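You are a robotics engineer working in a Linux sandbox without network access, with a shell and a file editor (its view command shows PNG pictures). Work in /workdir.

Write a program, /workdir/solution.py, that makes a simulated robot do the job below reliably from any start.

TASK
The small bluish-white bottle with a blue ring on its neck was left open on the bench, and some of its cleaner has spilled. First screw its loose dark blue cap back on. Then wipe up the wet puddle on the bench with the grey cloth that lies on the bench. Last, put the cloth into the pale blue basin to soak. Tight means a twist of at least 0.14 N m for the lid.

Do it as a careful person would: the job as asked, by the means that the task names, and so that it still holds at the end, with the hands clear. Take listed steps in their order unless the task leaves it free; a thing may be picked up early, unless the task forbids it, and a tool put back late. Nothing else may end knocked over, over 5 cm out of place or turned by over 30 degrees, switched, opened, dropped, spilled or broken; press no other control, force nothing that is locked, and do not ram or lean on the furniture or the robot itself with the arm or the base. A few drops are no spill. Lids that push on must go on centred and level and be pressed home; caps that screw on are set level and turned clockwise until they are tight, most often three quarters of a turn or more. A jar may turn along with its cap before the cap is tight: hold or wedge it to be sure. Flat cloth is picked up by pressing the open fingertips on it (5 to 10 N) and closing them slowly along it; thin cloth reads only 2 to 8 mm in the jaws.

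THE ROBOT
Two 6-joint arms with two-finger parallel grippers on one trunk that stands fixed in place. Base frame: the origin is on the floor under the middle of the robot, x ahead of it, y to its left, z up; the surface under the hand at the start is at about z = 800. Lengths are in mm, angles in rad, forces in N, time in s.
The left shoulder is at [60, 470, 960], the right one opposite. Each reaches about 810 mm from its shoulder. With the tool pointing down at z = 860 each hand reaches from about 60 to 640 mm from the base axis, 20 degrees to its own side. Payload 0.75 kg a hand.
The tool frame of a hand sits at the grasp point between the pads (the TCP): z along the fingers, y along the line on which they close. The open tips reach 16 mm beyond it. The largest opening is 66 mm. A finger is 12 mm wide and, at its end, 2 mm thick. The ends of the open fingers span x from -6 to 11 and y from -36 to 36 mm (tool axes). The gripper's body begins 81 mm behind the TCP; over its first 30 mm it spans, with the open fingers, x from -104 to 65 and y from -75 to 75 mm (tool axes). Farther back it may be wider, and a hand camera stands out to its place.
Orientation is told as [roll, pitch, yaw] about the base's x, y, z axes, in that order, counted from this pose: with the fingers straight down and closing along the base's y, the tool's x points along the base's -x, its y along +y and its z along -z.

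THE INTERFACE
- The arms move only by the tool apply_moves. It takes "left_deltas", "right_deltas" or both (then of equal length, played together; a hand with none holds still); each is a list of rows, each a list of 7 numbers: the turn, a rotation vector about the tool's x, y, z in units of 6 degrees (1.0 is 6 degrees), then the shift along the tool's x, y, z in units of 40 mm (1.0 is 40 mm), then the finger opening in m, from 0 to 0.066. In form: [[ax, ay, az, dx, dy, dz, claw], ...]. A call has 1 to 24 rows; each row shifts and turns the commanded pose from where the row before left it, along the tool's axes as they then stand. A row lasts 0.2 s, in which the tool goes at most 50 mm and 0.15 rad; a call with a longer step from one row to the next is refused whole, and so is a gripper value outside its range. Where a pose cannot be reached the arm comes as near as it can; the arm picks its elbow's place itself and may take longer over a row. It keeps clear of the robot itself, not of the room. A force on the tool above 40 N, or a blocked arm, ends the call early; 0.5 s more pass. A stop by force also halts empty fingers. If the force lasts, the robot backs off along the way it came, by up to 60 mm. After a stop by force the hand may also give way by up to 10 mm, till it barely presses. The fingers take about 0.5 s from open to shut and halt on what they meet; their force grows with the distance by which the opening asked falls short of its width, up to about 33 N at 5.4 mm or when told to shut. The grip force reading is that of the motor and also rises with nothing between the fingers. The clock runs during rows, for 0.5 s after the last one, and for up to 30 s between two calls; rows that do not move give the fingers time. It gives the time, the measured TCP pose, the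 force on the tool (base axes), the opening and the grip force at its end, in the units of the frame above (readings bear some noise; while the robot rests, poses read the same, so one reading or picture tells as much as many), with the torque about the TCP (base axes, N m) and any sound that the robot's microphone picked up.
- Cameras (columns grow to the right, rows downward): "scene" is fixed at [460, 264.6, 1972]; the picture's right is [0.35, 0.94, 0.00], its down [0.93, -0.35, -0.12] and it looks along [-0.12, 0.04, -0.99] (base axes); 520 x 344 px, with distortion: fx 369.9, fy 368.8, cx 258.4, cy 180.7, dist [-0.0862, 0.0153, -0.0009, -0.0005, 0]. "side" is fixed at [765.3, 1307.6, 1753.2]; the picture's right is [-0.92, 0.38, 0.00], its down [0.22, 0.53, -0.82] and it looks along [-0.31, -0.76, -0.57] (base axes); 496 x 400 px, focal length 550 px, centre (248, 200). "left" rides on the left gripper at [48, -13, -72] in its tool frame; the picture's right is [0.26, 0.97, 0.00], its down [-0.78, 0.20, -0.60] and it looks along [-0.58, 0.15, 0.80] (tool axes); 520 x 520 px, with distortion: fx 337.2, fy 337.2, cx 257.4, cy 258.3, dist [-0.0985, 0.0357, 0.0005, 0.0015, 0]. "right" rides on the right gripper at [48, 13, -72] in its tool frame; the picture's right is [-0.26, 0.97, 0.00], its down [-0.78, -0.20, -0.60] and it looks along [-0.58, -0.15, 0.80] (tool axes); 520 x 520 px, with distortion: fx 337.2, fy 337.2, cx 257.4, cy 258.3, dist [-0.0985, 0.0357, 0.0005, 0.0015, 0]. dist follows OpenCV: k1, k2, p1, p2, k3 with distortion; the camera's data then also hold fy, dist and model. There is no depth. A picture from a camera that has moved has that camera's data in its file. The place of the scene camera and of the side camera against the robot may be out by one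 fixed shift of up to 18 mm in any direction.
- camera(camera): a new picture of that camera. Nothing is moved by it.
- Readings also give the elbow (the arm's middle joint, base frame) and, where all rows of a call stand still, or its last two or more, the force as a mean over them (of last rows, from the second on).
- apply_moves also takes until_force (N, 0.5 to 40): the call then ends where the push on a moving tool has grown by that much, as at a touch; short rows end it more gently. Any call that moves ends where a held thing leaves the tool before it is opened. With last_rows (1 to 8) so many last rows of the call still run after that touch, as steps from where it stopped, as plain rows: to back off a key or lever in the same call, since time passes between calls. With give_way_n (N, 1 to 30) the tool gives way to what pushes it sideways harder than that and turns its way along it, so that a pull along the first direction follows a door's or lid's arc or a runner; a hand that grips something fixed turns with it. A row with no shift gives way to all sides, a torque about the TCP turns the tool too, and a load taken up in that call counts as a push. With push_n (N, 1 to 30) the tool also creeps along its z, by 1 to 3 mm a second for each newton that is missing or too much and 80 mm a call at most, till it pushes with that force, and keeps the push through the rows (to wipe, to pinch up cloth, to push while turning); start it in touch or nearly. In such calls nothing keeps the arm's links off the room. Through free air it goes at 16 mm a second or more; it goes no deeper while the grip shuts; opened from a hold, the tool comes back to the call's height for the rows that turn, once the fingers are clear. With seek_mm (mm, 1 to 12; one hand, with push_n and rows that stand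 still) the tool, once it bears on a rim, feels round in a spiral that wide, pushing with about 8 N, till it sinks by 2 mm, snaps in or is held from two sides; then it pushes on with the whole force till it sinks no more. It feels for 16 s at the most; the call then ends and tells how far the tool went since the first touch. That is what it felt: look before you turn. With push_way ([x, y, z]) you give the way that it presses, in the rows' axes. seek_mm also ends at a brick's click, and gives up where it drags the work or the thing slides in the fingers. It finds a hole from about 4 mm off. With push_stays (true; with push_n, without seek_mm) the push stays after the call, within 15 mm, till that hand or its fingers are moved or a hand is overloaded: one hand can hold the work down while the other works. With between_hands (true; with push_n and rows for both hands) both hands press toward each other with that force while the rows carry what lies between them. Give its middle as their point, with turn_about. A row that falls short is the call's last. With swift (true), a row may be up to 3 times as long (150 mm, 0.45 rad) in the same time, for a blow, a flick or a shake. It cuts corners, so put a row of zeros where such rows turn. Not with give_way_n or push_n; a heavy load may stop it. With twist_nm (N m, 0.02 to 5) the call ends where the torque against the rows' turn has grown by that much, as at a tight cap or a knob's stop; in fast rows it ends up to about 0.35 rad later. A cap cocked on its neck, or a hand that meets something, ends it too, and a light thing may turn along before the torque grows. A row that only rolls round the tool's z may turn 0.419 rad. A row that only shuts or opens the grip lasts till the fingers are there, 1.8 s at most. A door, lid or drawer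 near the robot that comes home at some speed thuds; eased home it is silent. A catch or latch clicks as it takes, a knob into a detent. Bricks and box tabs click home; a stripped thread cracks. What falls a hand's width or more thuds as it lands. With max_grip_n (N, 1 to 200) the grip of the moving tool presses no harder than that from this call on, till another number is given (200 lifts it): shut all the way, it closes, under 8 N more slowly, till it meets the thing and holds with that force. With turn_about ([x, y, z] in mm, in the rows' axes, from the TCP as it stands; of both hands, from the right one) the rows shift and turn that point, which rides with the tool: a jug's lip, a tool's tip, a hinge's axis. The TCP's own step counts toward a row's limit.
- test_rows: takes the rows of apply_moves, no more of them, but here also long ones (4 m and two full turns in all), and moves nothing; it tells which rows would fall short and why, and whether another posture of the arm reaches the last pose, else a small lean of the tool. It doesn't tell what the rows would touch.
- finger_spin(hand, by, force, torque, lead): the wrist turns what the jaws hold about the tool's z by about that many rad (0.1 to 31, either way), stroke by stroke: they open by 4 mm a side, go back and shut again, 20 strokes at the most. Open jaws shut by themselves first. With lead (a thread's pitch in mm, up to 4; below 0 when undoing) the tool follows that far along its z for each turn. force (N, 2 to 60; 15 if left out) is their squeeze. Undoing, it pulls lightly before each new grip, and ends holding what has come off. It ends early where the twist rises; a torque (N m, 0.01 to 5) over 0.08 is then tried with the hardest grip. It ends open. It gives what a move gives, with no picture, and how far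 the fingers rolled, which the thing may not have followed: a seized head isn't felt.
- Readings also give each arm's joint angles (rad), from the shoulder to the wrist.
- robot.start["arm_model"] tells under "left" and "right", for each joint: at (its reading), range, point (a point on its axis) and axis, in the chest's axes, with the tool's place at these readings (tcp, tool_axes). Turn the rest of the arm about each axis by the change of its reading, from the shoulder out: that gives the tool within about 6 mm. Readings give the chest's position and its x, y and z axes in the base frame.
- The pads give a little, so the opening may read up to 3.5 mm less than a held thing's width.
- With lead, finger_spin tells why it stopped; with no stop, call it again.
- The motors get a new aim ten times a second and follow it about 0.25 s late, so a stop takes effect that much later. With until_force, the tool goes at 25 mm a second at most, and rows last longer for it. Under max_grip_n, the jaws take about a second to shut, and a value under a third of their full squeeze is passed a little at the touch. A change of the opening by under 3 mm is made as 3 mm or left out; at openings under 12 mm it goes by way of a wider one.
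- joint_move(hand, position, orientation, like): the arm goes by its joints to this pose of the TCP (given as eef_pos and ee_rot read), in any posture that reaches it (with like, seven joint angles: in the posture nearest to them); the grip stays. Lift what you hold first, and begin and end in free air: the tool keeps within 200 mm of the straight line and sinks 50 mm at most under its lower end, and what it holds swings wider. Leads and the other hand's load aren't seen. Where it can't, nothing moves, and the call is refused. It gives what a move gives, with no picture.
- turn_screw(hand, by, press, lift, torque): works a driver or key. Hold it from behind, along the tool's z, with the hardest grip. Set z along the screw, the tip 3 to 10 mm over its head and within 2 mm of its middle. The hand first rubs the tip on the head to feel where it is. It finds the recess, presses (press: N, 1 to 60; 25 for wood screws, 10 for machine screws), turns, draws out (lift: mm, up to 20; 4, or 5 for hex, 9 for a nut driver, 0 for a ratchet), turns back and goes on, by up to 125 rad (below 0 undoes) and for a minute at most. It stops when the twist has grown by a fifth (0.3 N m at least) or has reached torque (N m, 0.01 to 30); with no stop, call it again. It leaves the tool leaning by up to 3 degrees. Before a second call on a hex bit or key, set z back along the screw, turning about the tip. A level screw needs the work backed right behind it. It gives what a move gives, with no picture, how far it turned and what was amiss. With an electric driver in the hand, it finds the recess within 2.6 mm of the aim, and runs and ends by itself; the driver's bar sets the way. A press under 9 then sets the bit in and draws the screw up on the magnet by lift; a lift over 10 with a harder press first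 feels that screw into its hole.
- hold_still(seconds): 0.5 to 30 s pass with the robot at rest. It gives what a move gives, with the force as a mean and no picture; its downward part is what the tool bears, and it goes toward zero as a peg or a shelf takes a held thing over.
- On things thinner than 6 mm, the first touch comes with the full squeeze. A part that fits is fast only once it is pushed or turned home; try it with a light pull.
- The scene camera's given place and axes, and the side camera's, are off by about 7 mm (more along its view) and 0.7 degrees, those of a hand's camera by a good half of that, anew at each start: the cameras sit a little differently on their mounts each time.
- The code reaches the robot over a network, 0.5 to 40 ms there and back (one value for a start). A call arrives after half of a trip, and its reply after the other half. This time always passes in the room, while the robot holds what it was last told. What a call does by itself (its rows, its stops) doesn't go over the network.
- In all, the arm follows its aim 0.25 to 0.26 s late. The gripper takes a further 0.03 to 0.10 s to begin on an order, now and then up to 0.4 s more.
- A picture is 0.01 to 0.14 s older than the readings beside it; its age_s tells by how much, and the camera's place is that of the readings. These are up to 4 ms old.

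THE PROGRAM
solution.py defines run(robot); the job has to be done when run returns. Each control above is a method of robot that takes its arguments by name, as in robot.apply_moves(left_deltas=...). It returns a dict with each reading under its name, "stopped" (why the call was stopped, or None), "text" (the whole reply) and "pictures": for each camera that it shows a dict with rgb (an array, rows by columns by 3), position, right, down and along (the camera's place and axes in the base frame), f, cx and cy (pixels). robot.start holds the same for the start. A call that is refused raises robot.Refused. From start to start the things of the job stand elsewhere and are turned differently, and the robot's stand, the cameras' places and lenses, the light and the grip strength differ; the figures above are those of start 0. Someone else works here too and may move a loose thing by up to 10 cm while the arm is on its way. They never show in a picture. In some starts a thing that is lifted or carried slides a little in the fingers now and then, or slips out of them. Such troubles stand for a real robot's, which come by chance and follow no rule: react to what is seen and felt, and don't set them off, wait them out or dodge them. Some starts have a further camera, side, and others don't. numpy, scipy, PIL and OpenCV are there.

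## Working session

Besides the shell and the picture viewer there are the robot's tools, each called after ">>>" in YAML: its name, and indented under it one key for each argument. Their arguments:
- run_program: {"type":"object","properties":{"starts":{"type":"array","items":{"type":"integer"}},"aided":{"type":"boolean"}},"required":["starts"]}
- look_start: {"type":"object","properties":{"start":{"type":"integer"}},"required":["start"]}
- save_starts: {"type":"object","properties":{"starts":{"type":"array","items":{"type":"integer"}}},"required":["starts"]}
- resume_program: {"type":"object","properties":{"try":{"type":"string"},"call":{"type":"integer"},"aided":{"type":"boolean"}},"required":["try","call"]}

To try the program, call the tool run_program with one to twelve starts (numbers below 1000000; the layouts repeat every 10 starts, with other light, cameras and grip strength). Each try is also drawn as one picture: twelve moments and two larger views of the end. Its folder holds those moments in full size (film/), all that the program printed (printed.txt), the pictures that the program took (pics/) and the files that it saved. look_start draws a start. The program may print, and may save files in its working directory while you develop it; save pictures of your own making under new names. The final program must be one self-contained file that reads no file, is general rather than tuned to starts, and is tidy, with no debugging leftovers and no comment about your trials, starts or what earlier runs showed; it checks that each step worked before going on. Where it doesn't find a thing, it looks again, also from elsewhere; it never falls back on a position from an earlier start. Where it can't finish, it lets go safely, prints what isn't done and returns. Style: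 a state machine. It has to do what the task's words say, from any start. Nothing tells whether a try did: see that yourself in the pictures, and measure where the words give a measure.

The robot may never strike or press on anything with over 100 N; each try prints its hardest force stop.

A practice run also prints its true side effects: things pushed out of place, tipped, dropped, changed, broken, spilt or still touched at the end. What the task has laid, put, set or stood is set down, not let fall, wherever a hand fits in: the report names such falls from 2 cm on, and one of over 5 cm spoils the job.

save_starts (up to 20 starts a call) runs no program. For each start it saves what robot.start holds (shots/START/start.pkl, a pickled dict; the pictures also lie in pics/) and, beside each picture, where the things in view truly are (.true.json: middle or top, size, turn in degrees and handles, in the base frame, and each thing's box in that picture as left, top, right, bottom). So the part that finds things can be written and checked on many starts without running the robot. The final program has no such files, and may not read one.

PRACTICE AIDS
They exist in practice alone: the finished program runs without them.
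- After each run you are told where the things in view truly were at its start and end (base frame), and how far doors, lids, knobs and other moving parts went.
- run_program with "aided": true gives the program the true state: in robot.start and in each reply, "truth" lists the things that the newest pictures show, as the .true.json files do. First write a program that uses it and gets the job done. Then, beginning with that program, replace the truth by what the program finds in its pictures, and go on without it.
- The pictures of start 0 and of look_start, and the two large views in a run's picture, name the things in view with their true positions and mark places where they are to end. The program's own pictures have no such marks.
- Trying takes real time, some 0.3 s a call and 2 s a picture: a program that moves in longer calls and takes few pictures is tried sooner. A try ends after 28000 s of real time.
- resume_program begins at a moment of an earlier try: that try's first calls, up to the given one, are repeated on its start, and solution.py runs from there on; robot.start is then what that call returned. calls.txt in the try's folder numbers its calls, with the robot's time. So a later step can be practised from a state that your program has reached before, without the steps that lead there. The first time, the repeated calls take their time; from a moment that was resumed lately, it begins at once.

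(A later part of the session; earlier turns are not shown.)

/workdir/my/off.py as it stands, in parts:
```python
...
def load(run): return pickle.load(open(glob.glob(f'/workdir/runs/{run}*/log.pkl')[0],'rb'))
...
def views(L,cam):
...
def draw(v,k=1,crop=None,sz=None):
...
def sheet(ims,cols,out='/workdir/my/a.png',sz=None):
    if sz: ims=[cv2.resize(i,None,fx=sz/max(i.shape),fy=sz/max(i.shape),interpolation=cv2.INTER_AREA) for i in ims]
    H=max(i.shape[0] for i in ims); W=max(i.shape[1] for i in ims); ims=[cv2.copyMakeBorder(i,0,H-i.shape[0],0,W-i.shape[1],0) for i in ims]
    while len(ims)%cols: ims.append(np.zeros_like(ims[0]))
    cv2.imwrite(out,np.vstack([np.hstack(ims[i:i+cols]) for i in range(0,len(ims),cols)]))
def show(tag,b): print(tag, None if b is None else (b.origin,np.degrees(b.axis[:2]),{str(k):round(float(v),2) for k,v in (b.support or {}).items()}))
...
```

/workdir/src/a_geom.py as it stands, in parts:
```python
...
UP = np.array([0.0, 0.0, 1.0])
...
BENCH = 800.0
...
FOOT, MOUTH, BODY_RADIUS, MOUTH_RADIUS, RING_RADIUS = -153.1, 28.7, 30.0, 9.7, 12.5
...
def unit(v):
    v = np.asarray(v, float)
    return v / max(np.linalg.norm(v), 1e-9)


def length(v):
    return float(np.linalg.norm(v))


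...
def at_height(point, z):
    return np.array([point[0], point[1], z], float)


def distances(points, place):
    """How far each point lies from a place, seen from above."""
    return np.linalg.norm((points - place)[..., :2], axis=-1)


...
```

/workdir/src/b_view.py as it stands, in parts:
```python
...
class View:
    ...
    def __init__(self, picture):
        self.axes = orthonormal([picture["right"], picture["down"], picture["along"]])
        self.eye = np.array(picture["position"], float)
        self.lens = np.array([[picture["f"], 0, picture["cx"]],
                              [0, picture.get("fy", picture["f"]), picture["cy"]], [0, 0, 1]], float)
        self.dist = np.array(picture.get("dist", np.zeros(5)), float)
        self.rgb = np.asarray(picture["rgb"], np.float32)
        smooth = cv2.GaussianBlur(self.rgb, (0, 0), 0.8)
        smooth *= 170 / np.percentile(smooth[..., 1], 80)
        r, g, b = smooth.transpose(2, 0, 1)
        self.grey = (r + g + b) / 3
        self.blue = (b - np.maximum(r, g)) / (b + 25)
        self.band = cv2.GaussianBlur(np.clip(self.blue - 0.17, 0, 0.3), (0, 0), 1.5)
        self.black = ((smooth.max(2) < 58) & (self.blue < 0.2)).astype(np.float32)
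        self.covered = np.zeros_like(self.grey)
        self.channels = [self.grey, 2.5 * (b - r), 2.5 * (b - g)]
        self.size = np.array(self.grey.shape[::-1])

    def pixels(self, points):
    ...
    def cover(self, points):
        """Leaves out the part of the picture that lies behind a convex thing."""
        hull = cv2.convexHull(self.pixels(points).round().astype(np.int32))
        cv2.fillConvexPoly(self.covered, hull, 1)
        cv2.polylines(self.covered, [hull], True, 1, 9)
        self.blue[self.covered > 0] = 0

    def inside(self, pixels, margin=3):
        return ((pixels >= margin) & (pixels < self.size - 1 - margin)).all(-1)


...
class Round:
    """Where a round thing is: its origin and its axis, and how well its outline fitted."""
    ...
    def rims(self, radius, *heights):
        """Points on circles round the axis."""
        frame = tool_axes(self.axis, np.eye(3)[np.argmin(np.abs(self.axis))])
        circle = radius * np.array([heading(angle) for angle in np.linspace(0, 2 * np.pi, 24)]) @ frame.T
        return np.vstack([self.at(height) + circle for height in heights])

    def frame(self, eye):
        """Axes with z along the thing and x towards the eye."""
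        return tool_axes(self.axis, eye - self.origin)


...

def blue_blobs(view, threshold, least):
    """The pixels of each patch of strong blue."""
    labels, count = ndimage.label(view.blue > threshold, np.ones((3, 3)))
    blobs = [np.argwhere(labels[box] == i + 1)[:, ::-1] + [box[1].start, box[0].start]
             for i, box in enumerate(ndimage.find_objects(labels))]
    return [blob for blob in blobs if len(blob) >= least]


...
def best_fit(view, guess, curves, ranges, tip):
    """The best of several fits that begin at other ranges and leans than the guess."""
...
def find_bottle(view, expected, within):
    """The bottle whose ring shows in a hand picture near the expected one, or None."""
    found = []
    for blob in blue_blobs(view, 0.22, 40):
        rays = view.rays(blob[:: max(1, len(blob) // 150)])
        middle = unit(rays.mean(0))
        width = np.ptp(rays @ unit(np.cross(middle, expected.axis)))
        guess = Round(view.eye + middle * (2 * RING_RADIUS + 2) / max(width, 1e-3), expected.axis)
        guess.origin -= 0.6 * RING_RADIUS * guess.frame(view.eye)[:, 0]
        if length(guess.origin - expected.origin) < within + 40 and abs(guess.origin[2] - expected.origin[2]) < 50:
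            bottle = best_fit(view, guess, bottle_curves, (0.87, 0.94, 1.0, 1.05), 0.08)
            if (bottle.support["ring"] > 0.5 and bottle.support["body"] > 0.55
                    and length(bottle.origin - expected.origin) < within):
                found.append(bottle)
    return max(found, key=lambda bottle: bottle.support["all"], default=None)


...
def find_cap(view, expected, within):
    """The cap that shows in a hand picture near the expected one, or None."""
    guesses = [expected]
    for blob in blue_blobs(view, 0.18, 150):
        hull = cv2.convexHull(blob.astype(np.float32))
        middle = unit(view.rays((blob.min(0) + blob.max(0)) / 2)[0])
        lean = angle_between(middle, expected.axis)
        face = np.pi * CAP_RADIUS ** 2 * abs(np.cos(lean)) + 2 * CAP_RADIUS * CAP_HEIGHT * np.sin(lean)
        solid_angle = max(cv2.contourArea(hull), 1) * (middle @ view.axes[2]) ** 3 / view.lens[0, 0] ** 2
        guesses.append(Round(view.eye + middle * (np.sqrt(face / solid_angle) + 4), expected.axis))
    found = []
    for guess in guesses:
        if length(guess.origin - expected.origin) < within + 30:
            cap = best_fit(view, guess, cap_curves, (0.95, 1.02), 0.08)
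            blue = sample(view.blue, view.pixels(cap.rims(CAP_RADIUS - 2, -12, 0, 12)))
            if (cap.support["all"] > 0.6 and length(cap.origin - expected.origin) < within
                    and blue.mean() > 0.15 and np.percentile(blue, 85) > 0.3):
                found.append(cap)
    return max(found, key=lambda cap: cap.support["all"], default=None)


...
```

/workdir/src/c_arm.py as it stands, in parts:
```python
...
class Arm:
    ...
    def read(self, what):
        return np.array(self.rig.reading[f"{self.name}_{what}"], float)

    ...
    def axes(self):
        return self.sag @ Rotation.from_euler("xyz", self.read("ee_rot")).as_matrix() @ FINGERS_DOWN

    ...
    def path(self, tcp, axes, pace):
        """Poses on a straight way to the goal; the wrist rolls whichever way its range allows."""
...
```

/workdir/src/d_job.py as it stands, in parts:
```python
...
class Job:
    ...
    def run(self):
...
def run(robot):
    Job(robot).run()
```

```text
  [36] apply_moves: ["right hand out of reach, approached as far as the arm can: row 2 (row 2: the arm can't take that pose from this posture; short by 18.0 mm and 0.0 rad)"]
  true ([322.0, -5.0, 891.0], 0, -12.0) None ([519.0, -93.0, 818.0], None, None)
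== survey t=52.1 call=37
  seen basin [398.9 476.6] bottle [320.   -2.5] cap [306.6 122. ] cloth [509.7 -84.7] puddle [419.1 101.1]
== hold_bottle t=52.1 call=38
  [41] find_bottle None
  true ([322.0, -5.0, 891.0], 0, -12.0) ([310.0, 120.0, 814.0], 0, -90.0) ([519.0, -93.0, 818.0], None, None)
hold_bottle: the bottle is not where it was seen
== recover t=57.2 call=41
  [44] apply_moves: ["right hand out of reach, approached as far as the arm can: row 2 (row 2: the arm can't take that pose from this posture; short by 18.0 mm and 0.0 rad)"]
  true ([322.0, -5.0, 891.0], 0, -12.0) None ([519.0, -93.0, 818.0], None, None)
== survey t=64.2 call=45
  seen basin [398.9 476.6] bottle [320.   -2.5] cap [306.6 122. ] cloth [509.7 -84.8] puddle [419.3 100.8]
== hold_bottle t=64.2 call=46
  [50] find_bottle None
  true ([322.0, -5.0, 891.0], 0, -12.0) ([310.0, 120.0, 814.0], 0, -90.0) ([519.0, -93.0, 818.0], None, None)
hold_bottle: the bottle is not where it was seen
  [53] apply_moves: ["right hand out of reach, approached as far as the arm can: row 2 (row 2: the arm can't take that pose from this posture; short by 28.0 mm and 0.0 rad)"]
  [54] apply_moves: ["right hand out of reach, approached as far as the arm can: row 1 (row 1: the arm can't take that pose from this posture; short by 25.0 mm and 0.017 rad)"]
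Not done: screwing the cap on, wiping up the puddle, putting the cloth in the basin.

start 19: the program ran to its end; ended at 77 s after 54 calls; force stops 0; side effects: none; picture: runs/018_start19/film.png
truly, at the start (base frame, mm): tile wash bottle middle [328.0, 17.0, 891.0], turned 3.0 degrees; square grey cloth middle [569.0, -43.0, 818.0], its own corners [[597.0, 30.0, 803.0], [528.0, -51.0, 803.0], [582.0, -192.0, 803.0], [483.0, -22.0, 804.0]], 33% lying open; pale blue basin middle [464.0, 461.0, 866.0], turned 179.0 degrees; lid middle [360.0, 170.0, 814.0], turned -90.0 degrees
truly, at the end (base frame, mm): tile wash bottle middle [328.0, 17.0, 891.0], turned 3.0 degrees; square grey cloth middle [569.0, -43.0, 818.0], its own corners [[597.0, 30.0, 803.0], [528.0, -51.0, 803.0], [582.0, -192.0, 803.0], [483.0, -22.0, 804.0]], 33% lying open; pale blue basin middle [464.0, 461.0, 866.0], turned 179.0 degrees
truly, parts that move: yellow bench drawer slides from 0 (shut) to 330 (open) mm: 0 at the start, 0 to 0 on the way, 0 at the end
call=5
  [8] find_bottle None
  true ([328.0, 17.0, 891.0], 0, 3.0) ([360.0, 170.0, 814.0], 0, -90.0) ([569.0, -43.0, 818.0], None, None)
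hold_bottle: the bottle is not where it was seen
== recover t=7.9 call=8
  true ([328.0, 17.0, 891.0], 0, 3.0) None ([569.0, -43.0, 818.0], None, None)
== survey t=15.2 call=12
  seen basin [461.2 463.2] bottle [320.  15.] cap [354.1 173.1] cloth [559.8 -47.4] puddle [467.8 150.9]
== hold_bottle t=15.2 call=13
  [16] find_bottle None
  true ([328.0, 17.0, 891.0], 0, 3.0) ([360.0, 170.0, 814.0], 0, -90.0) ([569.0, -43.0, 818.0], None, None)
hold_bottle: the bottle is not where it was seen
== recover t=20.4 call=16
  true ([328.0, 17.0, 891.0], 0, 3.0) None ([569.0, -43.0, 818.0], None, None)
== survey t=27.4 call=20
  seen basin [461.2 463.1] bottle [320.  15.] cap [354.1 173. ] cloth [559.2 -48.2] puddle [467.4 151. ]
== hold_bottle t=27.4 call=21
  [24] find_bottle None
  true ([328.0, 17.0, 891.0], 0, 3.0) ([360.0, 170.0, 814.0], 0, -90.0) ([569.0, -43.0, 818.0], None, None)
hold_bottle: the bottle is not where it was seen
== recover t=32.5 call=24
  true ([328.0, 17.0, 891.0], 0, 3.0) None ([569.0, -43.0, 818.0], None, None)
== survey t=39.6 call=28
  seen basin [461.3 463.1] bottle [320.  15.] cap [353.6 173. ] cloth [559.7 -46.8] puddle [467.  151.6]
== hold_bottle t=39.6 call=29
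  [33] find_bottle None
  true ([328.0, 17.0, 891.0], 0, 3.0) ([360.0, 170.0, 814.0], 0, -90.0) ([569.0, -43.0, 818.0], None, None)
hold_bottle: the bottle is not where it was seen
== recover t=45.5 call=33
  true ([328.0, 17.0, 891.0], 0, 3.0) None ([569.0, -43.0, 818.0], None, None)
== survey t=52.3 call=37
  seen basin [461.2 463.1] bottle [320.  15.] cap [354.3 172.9] cloth [559.5 -47.2] puddle [466.5 152.3]
== hold_bottle t=52.3 call=38
  [41] find_bottle None
  true ([328.0, 17.0, 891.0], 0, 3.0) ([360.0, 170.0, 814.0], 0, -90.0) ([569.0, -43.0, 818.0], None, None)
hold_bottle: the bottle is not where it was seen
== recover t=57.5 call=41
  true ([328.0, 17.0, 891.0], 0, 3.0) None ([569.0, -43.0, 818.0], None, None)
== survey t=64.3 call=45
  seen basin [461.3 463.1] bottle [320.  15.] cap [354.1 172.9] cloth [559.9 -47.3] puddle [467.7 151.4]
== hold_bottle t=64.3 call=46
  [50] find_bottle None
  true ([328.0, 17.0, 891.0], 0, 3.0) ([360.0, 170.0, 814.0], 0, -90.0) ([569.0, -43.0, 818.0], None, None)
hold_bottle: the bottle is not where it was seen
Not done: screwing the cap on, wiping up the puddle, putting the cloth in the basin.

start 20: the program ran to its end; ended at 190 s after 134 calls; force stops 0; side effects: none; picture: runs/018_start20/film.png
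truly, at the start (base frame, mm): tile wash bottle middle [286.0, 29.0, 891.0], turned -147.0 degrees; square grey cloth middle [519.0, -43.0, 818.0], its own corners [[547.0, 30.0, 803.0], [478.0, -51.0, 803.0], [532.0, -192.0, 803.0], [433.0, -22.0, 804.0]], 33% lying open; pale blue basin middle [469.0, 518.0, 866.0], turned -17.0 degrees; lid middle [310.0, 170.0, 814.0], turned -90.0 degrees
truly, at the end (base frame, mm): tile wash bottle middle [290.0, 28.0, 891.0], turned -148.0 degrees; square grey cloth middle [478.0, 516.0, 830.0], its own corners [[419.0, 499.0, 807.0], [461.0, 495.0, 816.0], [483.0, 470.0, 807.0], [403.0, 470.0, 826.0]], 20% lying open; pale blue basin middle [469.0, 518.0, 866.0], turned -17.0 degrees
truly, parts that move: green bench drawer slides from 0 (shut) to 330 (open) mm: 0 at the start, 0 to 0 on the way, 0 at the end; spray bottle trigger turns from 0 (shut) to 20 (open) degrees: -0 at the start, -0 to -0 on the way, -0 at the end; blue bench drawer slides from 0 (shut) to 330 (open) mm: 0 at the start, 0 to 0 on the way, 0 at the end
3] 26.2  off [ 0.8 -0.6  4.1] sup 0.91 true [2.  0.  3.2] 0 3
  [74] in hand [-2.6  0.3 13.2] [-3.1 -0.2] 26.2  off [ 0.5 -0.   2.6] sup 0.91 true [1.  1.  1.2] 0 3
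  [76] in hand [-2.3  0.2 12.8] [-2.  -0.5] 26.2  off [-0.4  2.  20.5] sup 0.89 true [ 0.   3.  19.2] 0 3
  [78] in hand [-2.6  0.3 13.2] [-3.4 -0.3] 26.2  off [ 1.9 -2.  15.1] sup 0.96 true [ 3.  -1.  14.2] 0 4
  [80] in hand [-2.4  0.2 12.9] [-1.9 -0.7] 26.2  off [ 0.3 -0.2  5.8] sup 0.90 true [1.  1.  4.2] 0 3
  true ([289.0, 30.0, 892.0], 1, -147.0) ([289.0, 31.0, 976.0], 1, -1.0) ([519.0, -43.0, 818.0], None, None)
== tighten t=93.1 call=82
  [85] twist 0.067 j6 1.50 z 986.7 
  [86] twist 0.143 j6 -0.90 z 984.8 
  [87] twist -0.157 j6 -2.44 z 982.9 stopped in row 16 (left hand): the torque grew by the amount
  [88] twist 0.376 j6 -2.44 z 983.0 
  [91] find_cap (array([295.7,  35.2, 971.7]), array([-4.7, -0.4]), {'body': 0.95, 'all': 0.95})
  turned 4.731
  true ([290.0, 29.0, 892.0], 0, -148.0) ([290.0, 29.0, 973.0], 0, 88.0) ([519.0, -43.0, 818.0], None, None)
== release_bottle t=115.0 call=94
== slide_bottle t=115.0 call=94 [290.5  32.5 800. ]
  true ([290.0, 29.0, 892.0], 0, -148.0) ([290.0, 29.0, 973.0], 0, 88.0) ([519.0, -43.0, 818.0], None, None)
  true ([290.0, 28.0, 891.0], 0, -148.0) None ([519.0, -43.0, 818.0], None, None)
== survey t=124.0 call=99
  seen basin [469.1 518.6] bottle [286.6  34.1] cap [312.7 174.9]* cloth [513.7 -35.5] puddle [420.5 154.9] [-8.2 17.2] [ 1.5 16. ]
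== pick_cloth t=124.0 call=100
  [111] cloth [ 487.3   -3.4 1043.5] 18.1
  true ([290.0, 28.0, 891.0], 0, -148.0) ([290.0, 28.0, 972.0], 0, 88.0) ([495.0, -22.0, 1016.0], None, None)
== wipe t=144.0 call=111
  [112] cloth [ 458.7  118.6 1029.9] 17.9
  [115] cloth [457.2 125.  835.6] 17.7
  [122] cloth [ 392.6  178.2 1043.2] 17.7
  true ([290.0, 28.0, 891.0], 0, -148.0) ([290.0, 28.0, 972.0], 0, 88.0) ([392.0, 164.0, 1006.0], None, None)
== inspect t=173.5 call=122
  [124] cloth [ 467.4  517.4 1168.1] 16.7
  seen basin [468.5 518.1] bottle [286.6  34.1] cap [312.7 174.9]* cloth [513.7 -35.5] puddle [420.5 154.9] [-8.2 17.2] [ 1.5 16. ]
  true ([290.0, 28.0, 891.0], 0, -148.0) None ([475.0, 512.0, 1128.0], None, None)
== soak t=177.8 call=125
  [128] cloth [469.7 518.  863. ] 16.7
  seen basin [469.2 518.4] bottle [286.6  34.1] cap [312.7 174.9]* cloth [473.2 523.6] puddle [420.5 154.9] [-8.2 17.2] [ 1.5 16. ]
  true ([290.0, 28.0, 891.0], 0, -148.0) None ([478.0, 516.0, 830.0], None, None)
The job is done.

start 26: the program ran to its end; ended at 172 s after 120 calls; force stops 0; side effects: none; picture: runs/018_start26/film.png
truly, at the start (base frame, mm): tile wash bottle middle [266.0, 71.0, 891.0], turned 10.0 degrees; square grey cloth middle [519.0, -43.0, 818.0], its own corners [[547.0, 30.0, 803.0], [478.0, -51.0, 803.0], [532.0, -192.0, 803.0], [433.0, -22.0, 804.0]], 33% lying open; pale blue basin middle [575.0, 470.0, 866.0], turned -5.0 degrees; lid middle [310.0, 170.0, 814.0], turned -90.0 degrees
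truly, at the end (base frame, mm): tile wash bottle middle [261.0, 73.0, 891.0], turned 10.0 degrees; square grey cloth middle [573.0, 469.0, 828.0], its own corners [[489.0, 471.0, 807.0], [558.0, 430.0, 815.0], [568.0, 425.0, 807.0], [497.0, 435.0, 818.0]], 22% lying open; pale blue basin middle [575.0, 470.0, 866.0], turned -5.0 degrees; lid middle [261.0, 73.0, 972.0], turned -30.0 degrees
truly, parts that move: spray bottle trigger turns from 0 (shut) to 20 (open) degrees: -0 at the start, -0 to -0 on the way, -0 at the end
92 true [ 0.   1.  18.2] 0 2
  [60] in hand [ 1.9 -0.1  3.7] [ 1.2 -1.3] 26.7  off [ 1.2 -2.3 14.9] sup 0.91 true [ 1.  -1.  13.2] 0 2
  [62] in hand [ 1.8 -0.   3.9] [ 0.9 -1.1] 26.7  off [ 0.5 -0.7  5.7] sup 0.88 true [1.  0.  4.2] 0 2
  [64] in hand [ 1.8 -0.   3.8] [ 1.  -1.2] 26.7  off [ 0.4 -0.6  4.3] sup 0.90 true [0.  0.  2.2] 0 2
  true ([261.0, 73.0, 891.0], 0, 10.0) ([261.0, 73.0, 975.0], 0, -119.0) ([519.0, -43.0, 818.0], None, None)
== tighten t=71.6 call=66
  [69] twist 0.129 j6 1.55 z 977.5 
  [70] twist 0.106 j6 -0.85 z 975.0 
  [71] twist -0.357 j6 -2.31 z 973.9 stopped in row 16 (left hand): the torque grew by the amount
  [72] twist 0.322 j6 -2.31 z 973.9 
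  [73] twist 0.323 j6 -2.36 z 973.9 
  [74] twist 0.423 j6 -2.41 z 973.8 
  [77] find_cap (array([268.7,  74.4, 970.3]), array([-4.7,  0.1]), {'body': 0.94, 'all': 0.94})
  turned 4.7559999999999985
  true ([261.0, 73.0, 892.0], 0, 10.0) ([261.0, 73.0, 973.0], 0, -30.0) ([519.0, -43.0, 818.0], None, None)
== release_bottle t=95.9 call=80
== slide_bottle t=95.9 call=80 [266.6  74.  800. ]
  true ([261.0, 73.0, 892.0], 0, 10.0) ([261.0, 73.0, 973.0], 0, -30.0) ([519.0, -43.0, 818.0], None, None)
  true ([261.0, 73.0, 891.0], 0, 10.0) ([261.0, 73.0, 972.0], 0, -30.0) ([519.0, -43.0, 818.0], None, None)
== survey t=104.6 call=85
  seen basin [580.2 469.5] bottle [265.6  75.4] cap [314.1 171.6]* cloth [519.3 -38.5] puddle [425.1 155.5] [  7.4 -12.4] [  8.8 -16.7]
== pick_cloth t=104.6 call=86
  [97] cloth [ 494.2   -2.2 1040.5] 21.2
  true ([261.0, 73.0, 891.0], 0, 10.0) ([261.0, 73.0, 972.0], 0, -30.0) ([498.0, -12.0, 1013.0], None, None)
== wipe t=124.0 call=97
  [98] cloth [ 457.9  124.2 1029.5] 20.9
  [101] cloth [464.3 125.4 831.1] 20.7
  [108] cloth [ 398.6  179.2 1046.2] 20.7
  true ([261.0, 73.0, 891.0], 0, 10.0) ([261.0, 73.0, 972.0], 0, -30.0) ([391.0, 172.0, 1014.0], None, None)
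== inspect t=154.1 call=108
  [110] cloth [ 582.3  464.3 1165.1] 19.6
  seen basin [579.9 468.1] bottle [265.6  75.4] cap [314.1 171.6]* cloth [519.3 -38.5] puddle [425.1 155.5] [  7.4 -12.4] [  8.8 -16.7]
  true ([261.0, 73.0, 891.0], 0, 10.0) None ([591.0, 458.0, 1132.0], None, None)
== soak t=158.6 call=111
  [113] cloth [581.9 470.  867.3] 19.4
  seen basin [580.2 469.5] bottle [265.6  75.4] cap [314.1 171.6]* cloth [569.  476.8] puddle [425.1 155.5] [  7.4 -12.4] [  8.8 -16.7]
  true ([261.0, 73.0, 891.0], 0, 10.0) ([261.0, 73.0, 972.0], 0, -30.0) ([573.0, 469.0, 828.0], None, None)
The job is done.

start 28: the program ran to its end; ended at 77 s after 54 calls; force stops 0; side effects: none; picture: runs/018_start28/film.png
truly, at the start (base frame, mm): tile wash bottle middle [322.0, -5.0, 891.0], turned -12.0 degrees; square grey cloth middle [519.0, -93.0, 818.0], its own corners [[547.0, -20.0, 803.0], [478.0, -101.0, 803.0], [532.0, -242.0, 803.0], [433.0, -72.0, 804.0]], 33% lying open; pale blue basin middle [406.0, 482.0, 866.0], turned 8.0 degrees; lid middle [310.0, 120.0, 814.0], turned -90.0 degrees
truly, at the end (base frame, mm): tile wash bottle middle [322.0, -5.0, 891.0], turned -12.0 degrees; square grey cloth middle [519.0, -93.0, 818.0], its own corners [[547.0, -20.0, 803.0], [478.0, -101.0, 803.0], [532.0, -242.0, 803.0], [433.0, -72.0, 804.0]], 33% lying open; pale blue basin middle [406.0, 482.0, 866.0], turned 8.0 degrees
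le None
  true ([322.0, -5.0, 891.0], 0, -12.0) ([310.0, 120.0, 814.0], 0, -90.0) ([519.0, -93.0, 818.0], None, None)
hold_bottle: the bottle is not where it was seen
== recover t=7.9 call=8
  true ([322.0, -5.0, 891.0], 0, -12.0) None ([519.0, -93.0, 818.0], None, None)
== survey t=14.8 call=12
  seen basin [396.5 487.6] bottle [315.   0.] cap [302.6 127.2] cloth [510.8 -85.4] puddle [417.5 105.2]
== hold_bottle t=14.8 call=13
  [16] find_bottle None
  true ([322.0, -5.0, 891.0], 0, -12.0) ([310.0, 120.0, 814.0], 0, -90.0) ([519.0, -93.0, 818.0], None, None)
hold_bottle: the bottle is not where it was seen
== recover t=19.9 call=16
  true ([322.0, -5.0, 891.0], 0, -12.0) None ([519.0, -93.0, 818.0], None, None)
== survey t=26.6 call=20
  seen basin [396.5 487.7] bottle [315.   0.] cap [302.7 127.3] cloth [511.  -85.9] puddle [417.3 105.8]
== hold_bottle t=26.6 call=21
  [25] find_bottle None
  true ([322.0, -5.0, 891.0], 0, -12.0) ([310.0, 120.0, 814.0], 0, -90.0) ([519.0, -93.0, 818.0], None, None)
hold_bottle: the bottle is not where it was seen
== recover t=32.5 call=25
  true ([322.0, -5.0, 891.0], 0, -12.0) None ([519.0, -93.0, 818.0], None, None)
== survey t=39.3 call=29
  seen basin [396.4 487.7] bottle [315.   0.] cap [302.7 127.3] cloth [510.7 -85.1] puddle [417.3 106.3]
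== hold_bottle t=39.3 call=30
  [33] find_bottle None
  true ([322.0, -5.0, 891.0], 0, -12.0) ([310.0, 120.0, 814.0], 0, -90.0) ([519.0, -93.0, 818.0], None, None)
hold_bottle: the bottle is not where it was seen
== recover t=44.4 call=33
  true ([322.0, -5.0, 891.0], 0, -12.0) None ([519.0, -93.0, 818.0], None, None)
== survey t=51.7 call=37
  seen basin [396.4 487.8] bottle [315.   0.] cap [302.5 127.3] cloth [511.1 -86.3] puddle [417.4 106.4]
== hold_bottle t=51.7 call=38
  [42] find_bottle None
  true ([322.0, -5.0, 891.0], 0, -12.0) ([310.0, 120.0, 814.0], 0, -90.0) ([519.0, -93.0, 818.0], None, None)
hold_bottle: the bottle is not where it was seen
== recover t=57.5 call=42
  true ([322.0, -5.0, 891.0], 0, -12.0) None ([519.0, -93.0, 818.0], None, None)
== survey t=64.5 call=46
  seen basin [396.3 487.7] bottle [315.   0.] cap [302.8 127.2] cloth [510.9 -85.3] puddle [417.  105.6]
== hold_bottle t=64.5 call=47
  [50] find_bottle None
  true ([322.0, -5.0, 891.0], 0, -12.0) ([310.0, 120.0, 814.0], 0, -90.0) ([519.0, -93.0, 818.0], None, None)
hold_bottle: the bottle is not where it was seen
Not done: screwing the cap on, wiping up the puddle, putting the cloth in the basin.
```

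```bash
cd /workdir && cat > my/d1.py <<'E'
exec(open('/workdir/my/off.py').read())
ims=[]
for s in sys.argv[1:]:
    L=load(s); V=[v for v in views(L,'right') if v.e['mounts']['right'] is not None]
    v=V[0]; T={t['name'].split()[-1]:t for t in v.e['reading'].get('truth',[])}
    exp=Round(at_height(T['bottle']['centre'],BENCH-FOOT),UP)
    print(s,v.i,v.tcp,exp.origin,'blobs',[(len(b),b.mean(0)) for b in blue_blobs(v,0.22,10)])
    for blob in blue_blobs(v, 0.22, 40):
        rays = v.rays(blob[:: max(1, len(blob) // 150)])
        middle = unit(rays.mean(0))
        width = np.ptp(rays @ unit(np.cross(middle, exp.axis)))
        guess = Round(v.eye + middle * (2 * RING_RADIUS + 2) / max(width, 1e-3), exp.axis)
        guess.origin -= 0.6 * RING_RADIUS * guess.frame(v.eye)[:, 0]
        show(' guess',guess)
        if length(guess.origin-exp.origin)<200: show('  fit',best_fit(v, guess, bottle_curves, (0.87, 0.94, 1.0, 1.05), 0.08))
    ims.append(draw(v))
sheet(ims,3)
E
python3 my/d1.py 018_start14 018_start18 018_start19 018_start28 018_start10 018_start12; head -30 runs/018_start20/printed.txt
```

```text
018_start14 8 [ 214.7 -122.   916.6] [289.   17.  953.1] blobs [(35, array([285.8, 187.8])), (65, array([135.2, 433.6])), (110, array([109.1, 465.4]))]
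 guess (array([ 748.1,   37.6, 1452.9]), array([0., 0.]), {})
 guess (array([ 603.6,  -76.4, 1306.2]), array([0., 0.]), {})
018_start18 8 [ 242.8 -141.2  915.2] [322.   -5.  953.1] blobs [(1162, array([289.6,  18.1])), (29, array([248.7, 229.6])), (14, array([241.1, 379.7])), (71, array([134.9, 465. ])), (54, array([111.1, 496.1]))]
 guess (array([341. , 128.3, 825.5]), array([0., 0.]), {})
  fit (array([345.2, 145.8, 825.5]), array([0.9, 2.1]), {'ring': 0.11, 'body': 0.36, 'all': 0.35})
 guess (array([ 709.1,  -84.7, 1409.1]), array([0., 0.]), {})
 guess (array([ 918.8, -121.1, 1632.1]), array([0., 0.]), {})
018_start19 8 [ 243.4 -122.8  916.3] [328.   17.  953.1] blobs [(751, array([276.1,  20.3])), (15, array([253. , 210.5])), (38, array([122.8, 426.8]))]
 guess (array([409.4, 263.9, 808.7]), array([0., 0.]), {})
018_start28 8 [ 239.6 -136.2  916.5] [322.   -5.  953.1] blobs [(1111, array([282.6,  17. ])), (45, array([241.6, 226.8])), (16, array([243.2, 376.3])), (83, array([138.7, 460.4])), (59, array([115.7, 491.1]))]
 guess (array([336.5, 122.6, 826.8]), array([0., 0.]), {})
  fit (array([336.9, 118.8, 827.9]), array([ 0.6, -3.1]), {'ring': 0.35, 'body': 0.38, 'all': 0.45})
 guess (array([ 461.1,  129.6, 1034.1]), array([0., 0.]), {})
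 guess (array([ 667. ,  -87.6, 1370.1]), array([0., 0.]), {})
 guess (array([ 940.9, -109.1, 1658.2]), array([0., 0.]), {})
018_start10 9 [ 229.  -115.1  910.6] [286.   29.  953.1] blobs [(364, array([283.4,  28.2])), (106, array([276.8, 225.9])), (26, array([236.2, 376.1])), (98, array([136.2, 459.7])), (96, array([113.1, 491.9]))]
 guess (array([572.8, 791.2, 728. ]), array([0., 0.]), {})
 guess (array([311.1,  41.6, 970.1]), array([0., 0.]), {})
  fit (array([298.9,  21.6, 960.1]), array([0.5, 0.1]), {'ring': 0.99, 'body': 0.95, 'all': 0.96})
 guess (array([ 666.6,  -33.9, 1366.3]), array([0., 0.]), {})
 guess (array([ 749.7,  -76.7, 1455.2]), array([0., 0.]), {})
018_start12 9 [ 220.7 -122.7  913.6] [300.    9.  953.1] blobs [(766, array([287.5,  26.9])), (88, array([271.9, 231.9])), (23, array([232.5, 384.2])), (55, array([125.3, 467.4]))]
 guess (array([371.1, 327. , 806.7]), array([0., 0.]), {})
 guess (array([303.8,  24.7, 977.4]), array([0., 0.]), {})
  fit (array([292.9,   8. , 968.6]), array([ 1.2, -2.4]), {'ring': 1.0, 'body': 0.93, 'all': 0.94})
 guess (array([ 853.2,  -12.8, 1565.2]), array([0., 0.]), {})
== prepare t=0.0 call=0
== survey t=2.5 call=4
  seen basin [472.4 502. ] bottle [287.5  17.5] cap [311.2 158.9] cloth [517.  -52.4] puddle [424.1 138.1]
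== hold_bottle t=2.5 call=5
  [9] find_bottle None
  true ([286.0, 29.0, 891.0], 0, -147.0) ([310.0, 170.0, 814.0], 0, -90.0) ([519.0, -43.0, 818.0], None, None)
hold_bottle: the bottle is not where it was seen
== recover t=8.4 call=9
  true ([286.0, 29.0, 891.0], 0, -147.0) ([310.0, 170.0, 814.0], 0, -90.0) ([519.0, -43.0, 818.0], None, None)
== survey t=15.2 call=13
  seen basin [472.4 502.1] bottle [287.5  20. ] cap [311.1 158.8] cloth [517.  -51.6] puddle [424.1 138.5]
== hold_bottle t=15.2 call=14
  [18] find_bottle None
  true ([286.0, 29.0, 891.0], 0, -147.0) ([310.0, 170.0, 814.0], 0, -90.0) ([519.0, -43.0, 818.0], None, None)
hold_bottle: the bottle is not where it was seen
== recover t=21.0 call=18
  [21] apply_moves: ["right hand out of reach, approached as far as the arm can: row 2 (row 2: the arm can't take that pose from this posture; short by 16.0 mm and 0.0 rad)"]
  true ([286.0, 29.0, 891.0], 0, -147.0) ([310.0, 170.0, 814.0], 0, -90.0) ([519.0, -43.0, 818.0], None, None)
== survey t=27.8 call=22
  seen basin [472.2 502.2] bottle [287.5  17.5] cap [311.4 158.7] cloth [517.  -51.6] puddle [424.  138.4]
== hold_bottle t=27.8 call=23
  [26] find_bottle None
  true ([286.0, 29.0, 891.0], 0, -147.0) ([310.0, 170.0, 814.0], 0, -90.0) ([519.0, -43.0, 818.0], None, None)
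hold_bottle: the bottle is not where it was seen
== recover t=33.0 call=26
  true ([286.0, 29.0, 891.0], 0, -147.0) ([310.0, 170.0, 814.0], 0, -90.0) ([519.0, -43.0, 818.0], None, None)
== survey t=40.0 call=30
  seen basin [472.2 502.2] bottle [287.5  20. ] cap [311.2 158.9] cloth [516.9 -51.6] puddle [423.9 138.3]
== hold_bottle t=40.0 call=31
  [34] find_bottle (array([299.4,  22.4, 960.4]), array([0.4, 0.1]), {'ring': 0.94, 'body': 0.95, 'all': 0.95})
```

View /workdir/my/a.png

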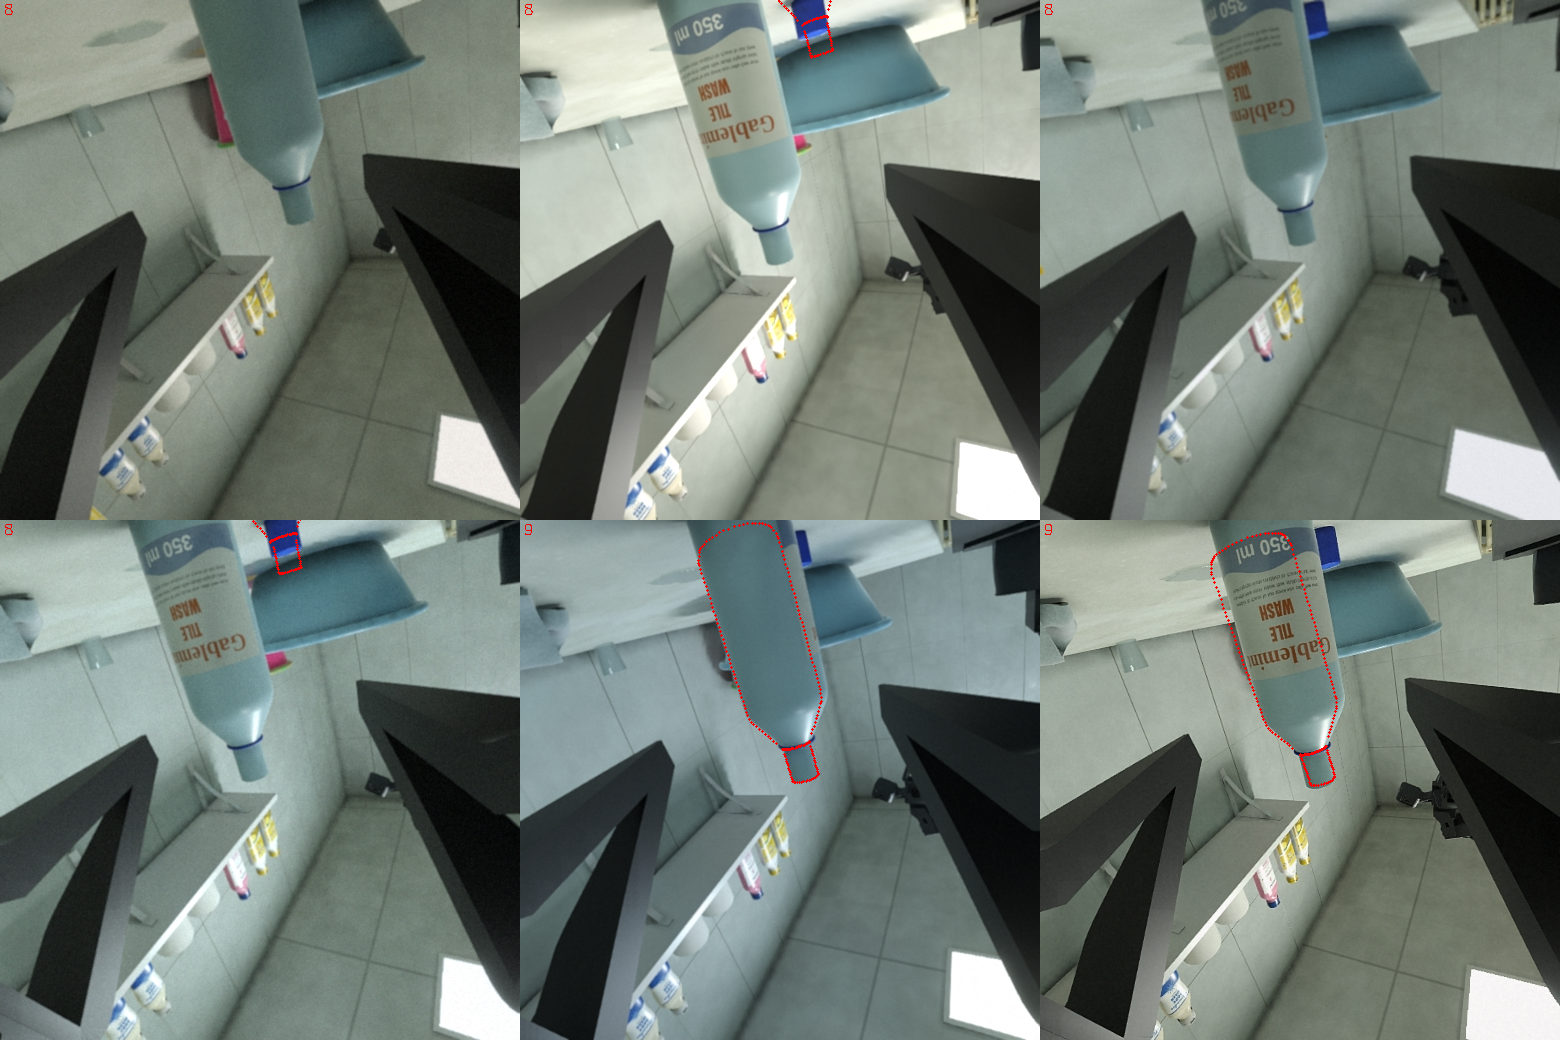

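```bash
cd /workdir && cat > my/d2.py <<'E'
exec(open('/workdir/my/off.py').read())
ims=[]
for s in sys.argv[1:]:
    L=load(s); V=[v for v in views(L,'right') if v.e['mounts']['right'] is not None]
    v=V[0]; T={t['name'].split()[-1]:t for t in v.e['reading'].get('truth',[])}
    exp=Round(at_height(T['bottle']['centre'],BENCH-FOOT),UP)
    q=v.pixels(exp.origin)[0].astype(int); sl=np.s_[q[1]-60:q[1]+60,q[0]-70:q[0]+70]
    ridge=v.blue-cv2.medianBlur(np.clip(v.blue*200+100,0,255).astype(np.uint8),15)/200+0.5
    g=lambda m,a,b: cv2.resize(cv2.cvtColor(np.clip((m[sl]-a)/(b-a)*255,0,255).astype(np.uint8),cv2.COLOR_GRAY2BGR),None,fx=2,fy=2)
    ims+=[cv2.resize(v.rgb[sl][...,::-1].astype(np.uint8),None,fx=2,fy=2),g(v.blue,-0.1,0.4),g(ridge,0,0.3)]
    print(s,v.blue[sl].max(),np.median(v.blue),ridge[sl].max(),[len(np.argwhere(ridge[sl]>t)) for t in (0.08,0.1,0.12,0.15,0.2)])
sheet(ims,6)
E
python3 my/d2.py 018_start14 018_start18 018_start19 018_start28 018_start10 018_start12 018_start20 018_start26 018_start11 018_start15
```

```text
018_start14 0.29789075 -0.091947995 0.31289075255393983 [182, 158, 135, 113, 66]
018_start18 0.27126247 -0.066939704 0.2562624669075012 [147, 126, 104, 79, 35]
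018_start19 0.24286354 -0.06312987 0.22786353588104247 [127, 111, 89, 57, 12]
018_start28 0.3142935 -0.032760233 0.26429350376129146 [152, 127, 108, 84, 36]
018_start10 0.37942263 0.0056861634 0.29654349207878117 [168, 144, 124, 103, 57]
018_start12 0.4020176 -0.07857768 0.40701759338378907 [183, 162, 147, 123, 100]
018_start20 0.28295404 -0.052377313 0.2752956748008728 [153, 136, 114, 94, 43]
018_start26 0.3295374 -0.048360642 0.30501634955406187 [190, 164, 138, 104, 60]
018_start11 0.34209982 -0.086813785 0.34821088552474977 [168, 154, 138, 105, 77]
018_start15 0.34593627 -0.022767052 0.2899918627738952 [149, 130, 109, 89, 37]
```

View /workdir/my/a.png

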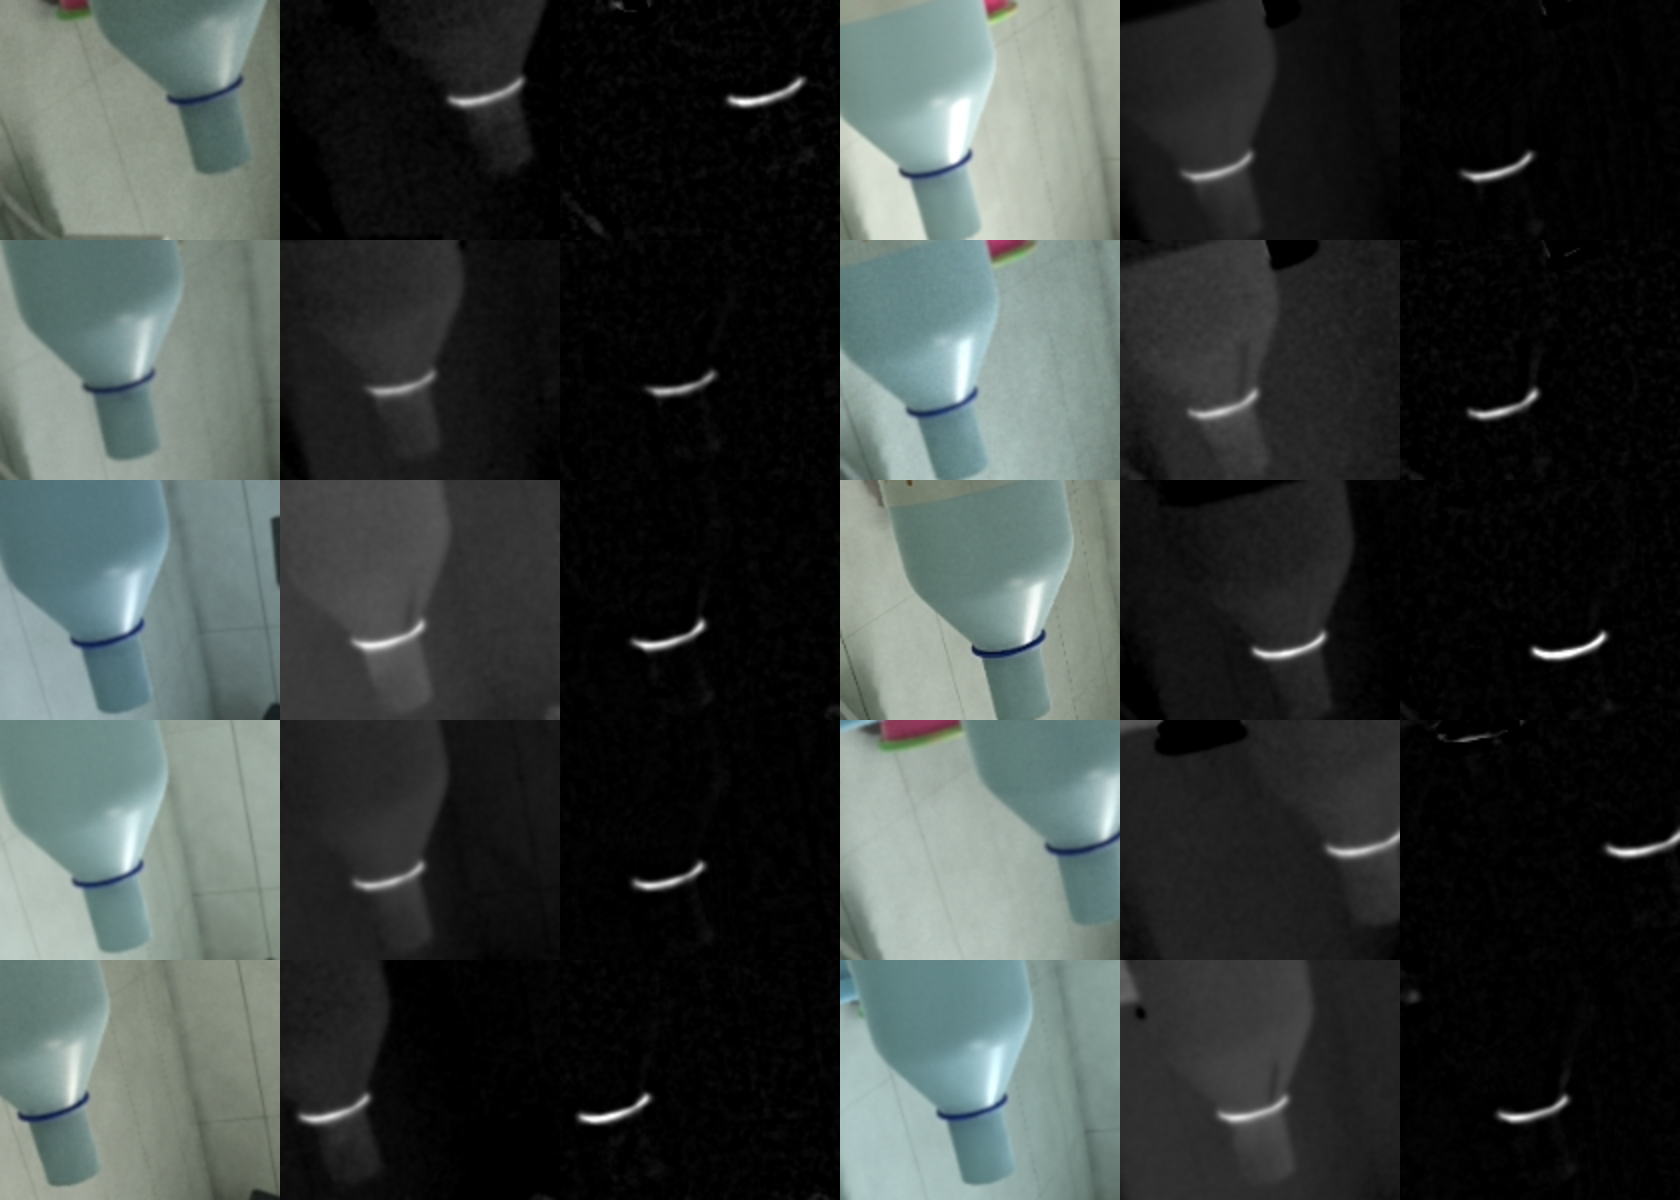

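```bash
cd /workdir && cp -r src my/src_v2 && python3 - <<'E'
import re
p='src/b_view.py'; s=open(p).read()
s=s.replace("""        self.band = cv2.GaussianBlur(np.clip(self.blue - 0.17, 0, 0.3), (0, 0), 1.5)
""","""        around = cv2.medianBlur(np.clip(250 * self.blue + 40, 20, 80).astype(np.uint8), 25) / 250 - 0.16
        self.bluer = (self.blue - around).astype(np.float32)
        self.band = cv2.GaussianBlur(np.clip(self.bluer - 0.08, 0, 0.35), (0, 0), 1.5)
""")
s=s.replace("""        self.blue[self.covered > 0] = 0
""","""        self.bluer[self.covered > 0] = 0
""")
s=s.replace('''def blue_blobs(view, threshold, least):
    """The pixels of each patch of strong blue."""
    labels, count = ndimage.label(view.blue > threshold, np.ones((3, 3)))
''','''def blobs_of(mask, least):
    """The pixels of each patch of a mask."""
    labels, _ = ndimage.label(mask, np.ones((3, 3)))
''')
s=s.replace('''    found = []
    for blob in blue_blobs(view, 0.22, 40):
        rays = view.rays(blob[:: max(1, len(blob) // 150)])
        middle = unit(rays.mean(0))
        width = np.ptp(rays @ unit(np.cross(middle, expected.axis)))
        guess = Round(view.eye + middle * (2 * RING_RADIUS + 2) / max(width, 1e-3), expected.axis)
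        guess.origin -= 0.6 * RING_RADIUS * guess.frame(view.eye)[:, 0]
        if length''','''    guesses = [expected]
    for blob in blobs_of(ndimage.binary_closing(view.bluer > 0.11, iterations=2), 30):
        rays = view.rays(blob[:: max(1, len(blob) // 150)])
        middle = unit(rays.mean(0))
        width = np.ptp(rays @ unit(np.cross(middle, expected.axis)))
        guess = Round(view.eye + middle * (2 * RING_RADIUS + 3) / max(width, 1e-3), expected.axis)
        guesses.append(Round(guess.origin - 0.6 * RING_RADIUS * guess.frame(view.eye)[:, 0], expected.axis))
    found = []
    for guess in guesses:
        if length''')
s=s.replace("for blob in blue_blobs(view, 0.18, 150):","for blob in blobs_of(view.blue > 0.18, 150):")
open(p,'w').write(s)
E
cat > my/d3.py <<'E'
# benchmark of find_bottle on all logged hand pictures
exec(open('/workdir/my/off.py').read())
import time
from multiprocessing import Pool
cv2.setNumThreads(1)
def one(run):
    L=pickle.load(open(run+'/log.pkl','rb')); out=[]; rng=np.random.default_rng(1)
    for cam in('right','left'):
        n=0
        for v in views(L,cam):
            if v.e['mounts'][cam] is None: continue
            T={t['name'].split()[-1]:t for t in v.e['reading'].get('truth',[])}
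            if 'bottle' not in T: continue
            exp=Round(at_height(T['bottle']['centre'],BENCH-FOOT),UP)
            if length(exp.origin-v.eye)>330 or not v.inside(v.pixels(exp.origin),15)[0] or (exp.origin-v.eye)@v.axes[2]<30: continue
            op=v.e['reading'][cam+'_opening']
            if 'lid' in T and abs(T['lid']['centre'][2]-974)<5 and distances(np.array(T['lid']['centre']),exp.origin)<5: continue
            if cam=='left' and op<35:
                if n>=3: continue
                n+=1
                c=find_cap(v,Round(v.tcp+8*v.tool[:,2],-v.tool[:,2]),20)
                if c: v.cover(c.rims(14,-14,14))
            if cam=='right':
                if n>=3: continue
                n+=1
            t0=time.process_time(); e2=Round(exp.origin+[*rng.normal(0,25,2),0],UP); b=find_bottle(v,e2,140); dt=time.process_time()-t0
            out.append((run[-12:],cam,v.i,None if b is None else (b.origin-exp.origin,{str(k):round(float(x),2) for k,x in b.support.items()}),round(dt,1)))
    return out
runs=sorted(r for p in sys.argv[1:] for r in glob.glob(f'/workdir/runs/{p}*') if os.path.exists(r+'/log.pkl'))
with Pool(os.cpu_count()) as P: R=sum(P.map(one,runs),[])
for r in R:
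    if r[3] is None or r[3][1]['all']<0.8 or r[3][1]['ring']<0.8: print(*r)
print(len(R),'none',sum(r[3] is None for r in R),'time',np.mean([r[4] for r in R]),max(r[4] for r in R),'sup',np.percentile([r[3][1]['all'] for r in R if r[3]],[0,10,50])*100)
E
nproc; time OMP_NUM_THREADS=1 python3 my/d3.py 016 017 018
```

```text
2
s/016_start1 left 19 None 0.5
s/016_start1 left 116 None 0.5
s/016_start2 left 19 None 0.5
s/016_start5 left 18 None 0.4
s/016_start5 left 21 None 0.4
s/016_start6 left 39 (array([ 9.9,  9.2, -9.9]), {'ring': 0.99, 'body': 0.67, 'mouth': 0.8, 'all': 0.75}) 0.9
s/016_start7 left 18 None 0.9
s/016_start7 left 40 (array([-7.3,  3. ,  3.4]), {'ring': 0.94, 'body': 0.72, 'mouth': 0.7, 'all': 0.76}) 0.9
s/016_start7 left 44 (array([-6.7,  4.2,  2. ]), {'ring': 0.9, 'body': 0.73, 'mouth': 0.0, 'all': 0.77}) 0.9
s/016_start8 left 19 None 0.4
s/017_start4 left 36 (array([ 4.3, -8.8,  2.2]), {'ring': 0.92, 'body': 0.76, 'mouth': 0.49, 'all': 0.72}) 0.7
s/017_start4 left 40 None 0.4
s/017_start7 left 36 None 0.8
s/017_start7 left 38 (array([-7.1,  2.7,  6. ]), {'ring': 0.98, 'body': 0.72, 'mouth': 0.84, 'all': 0.78}) 0.8
/018_start12 left 40 (array([ 2. , -9.9, -2.9]), {'ring': 0.99, 'body': 0.64, 'mouth': 0.98, 'all': 0.76}) 0.8
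/018_start17 left 39 None 0.8
164 none 10 time 0.7871951219512194 0.9 sup [72. 84. 93.]
real	1m19.608s
user	2m29.256s
sys	0m1.675s
```

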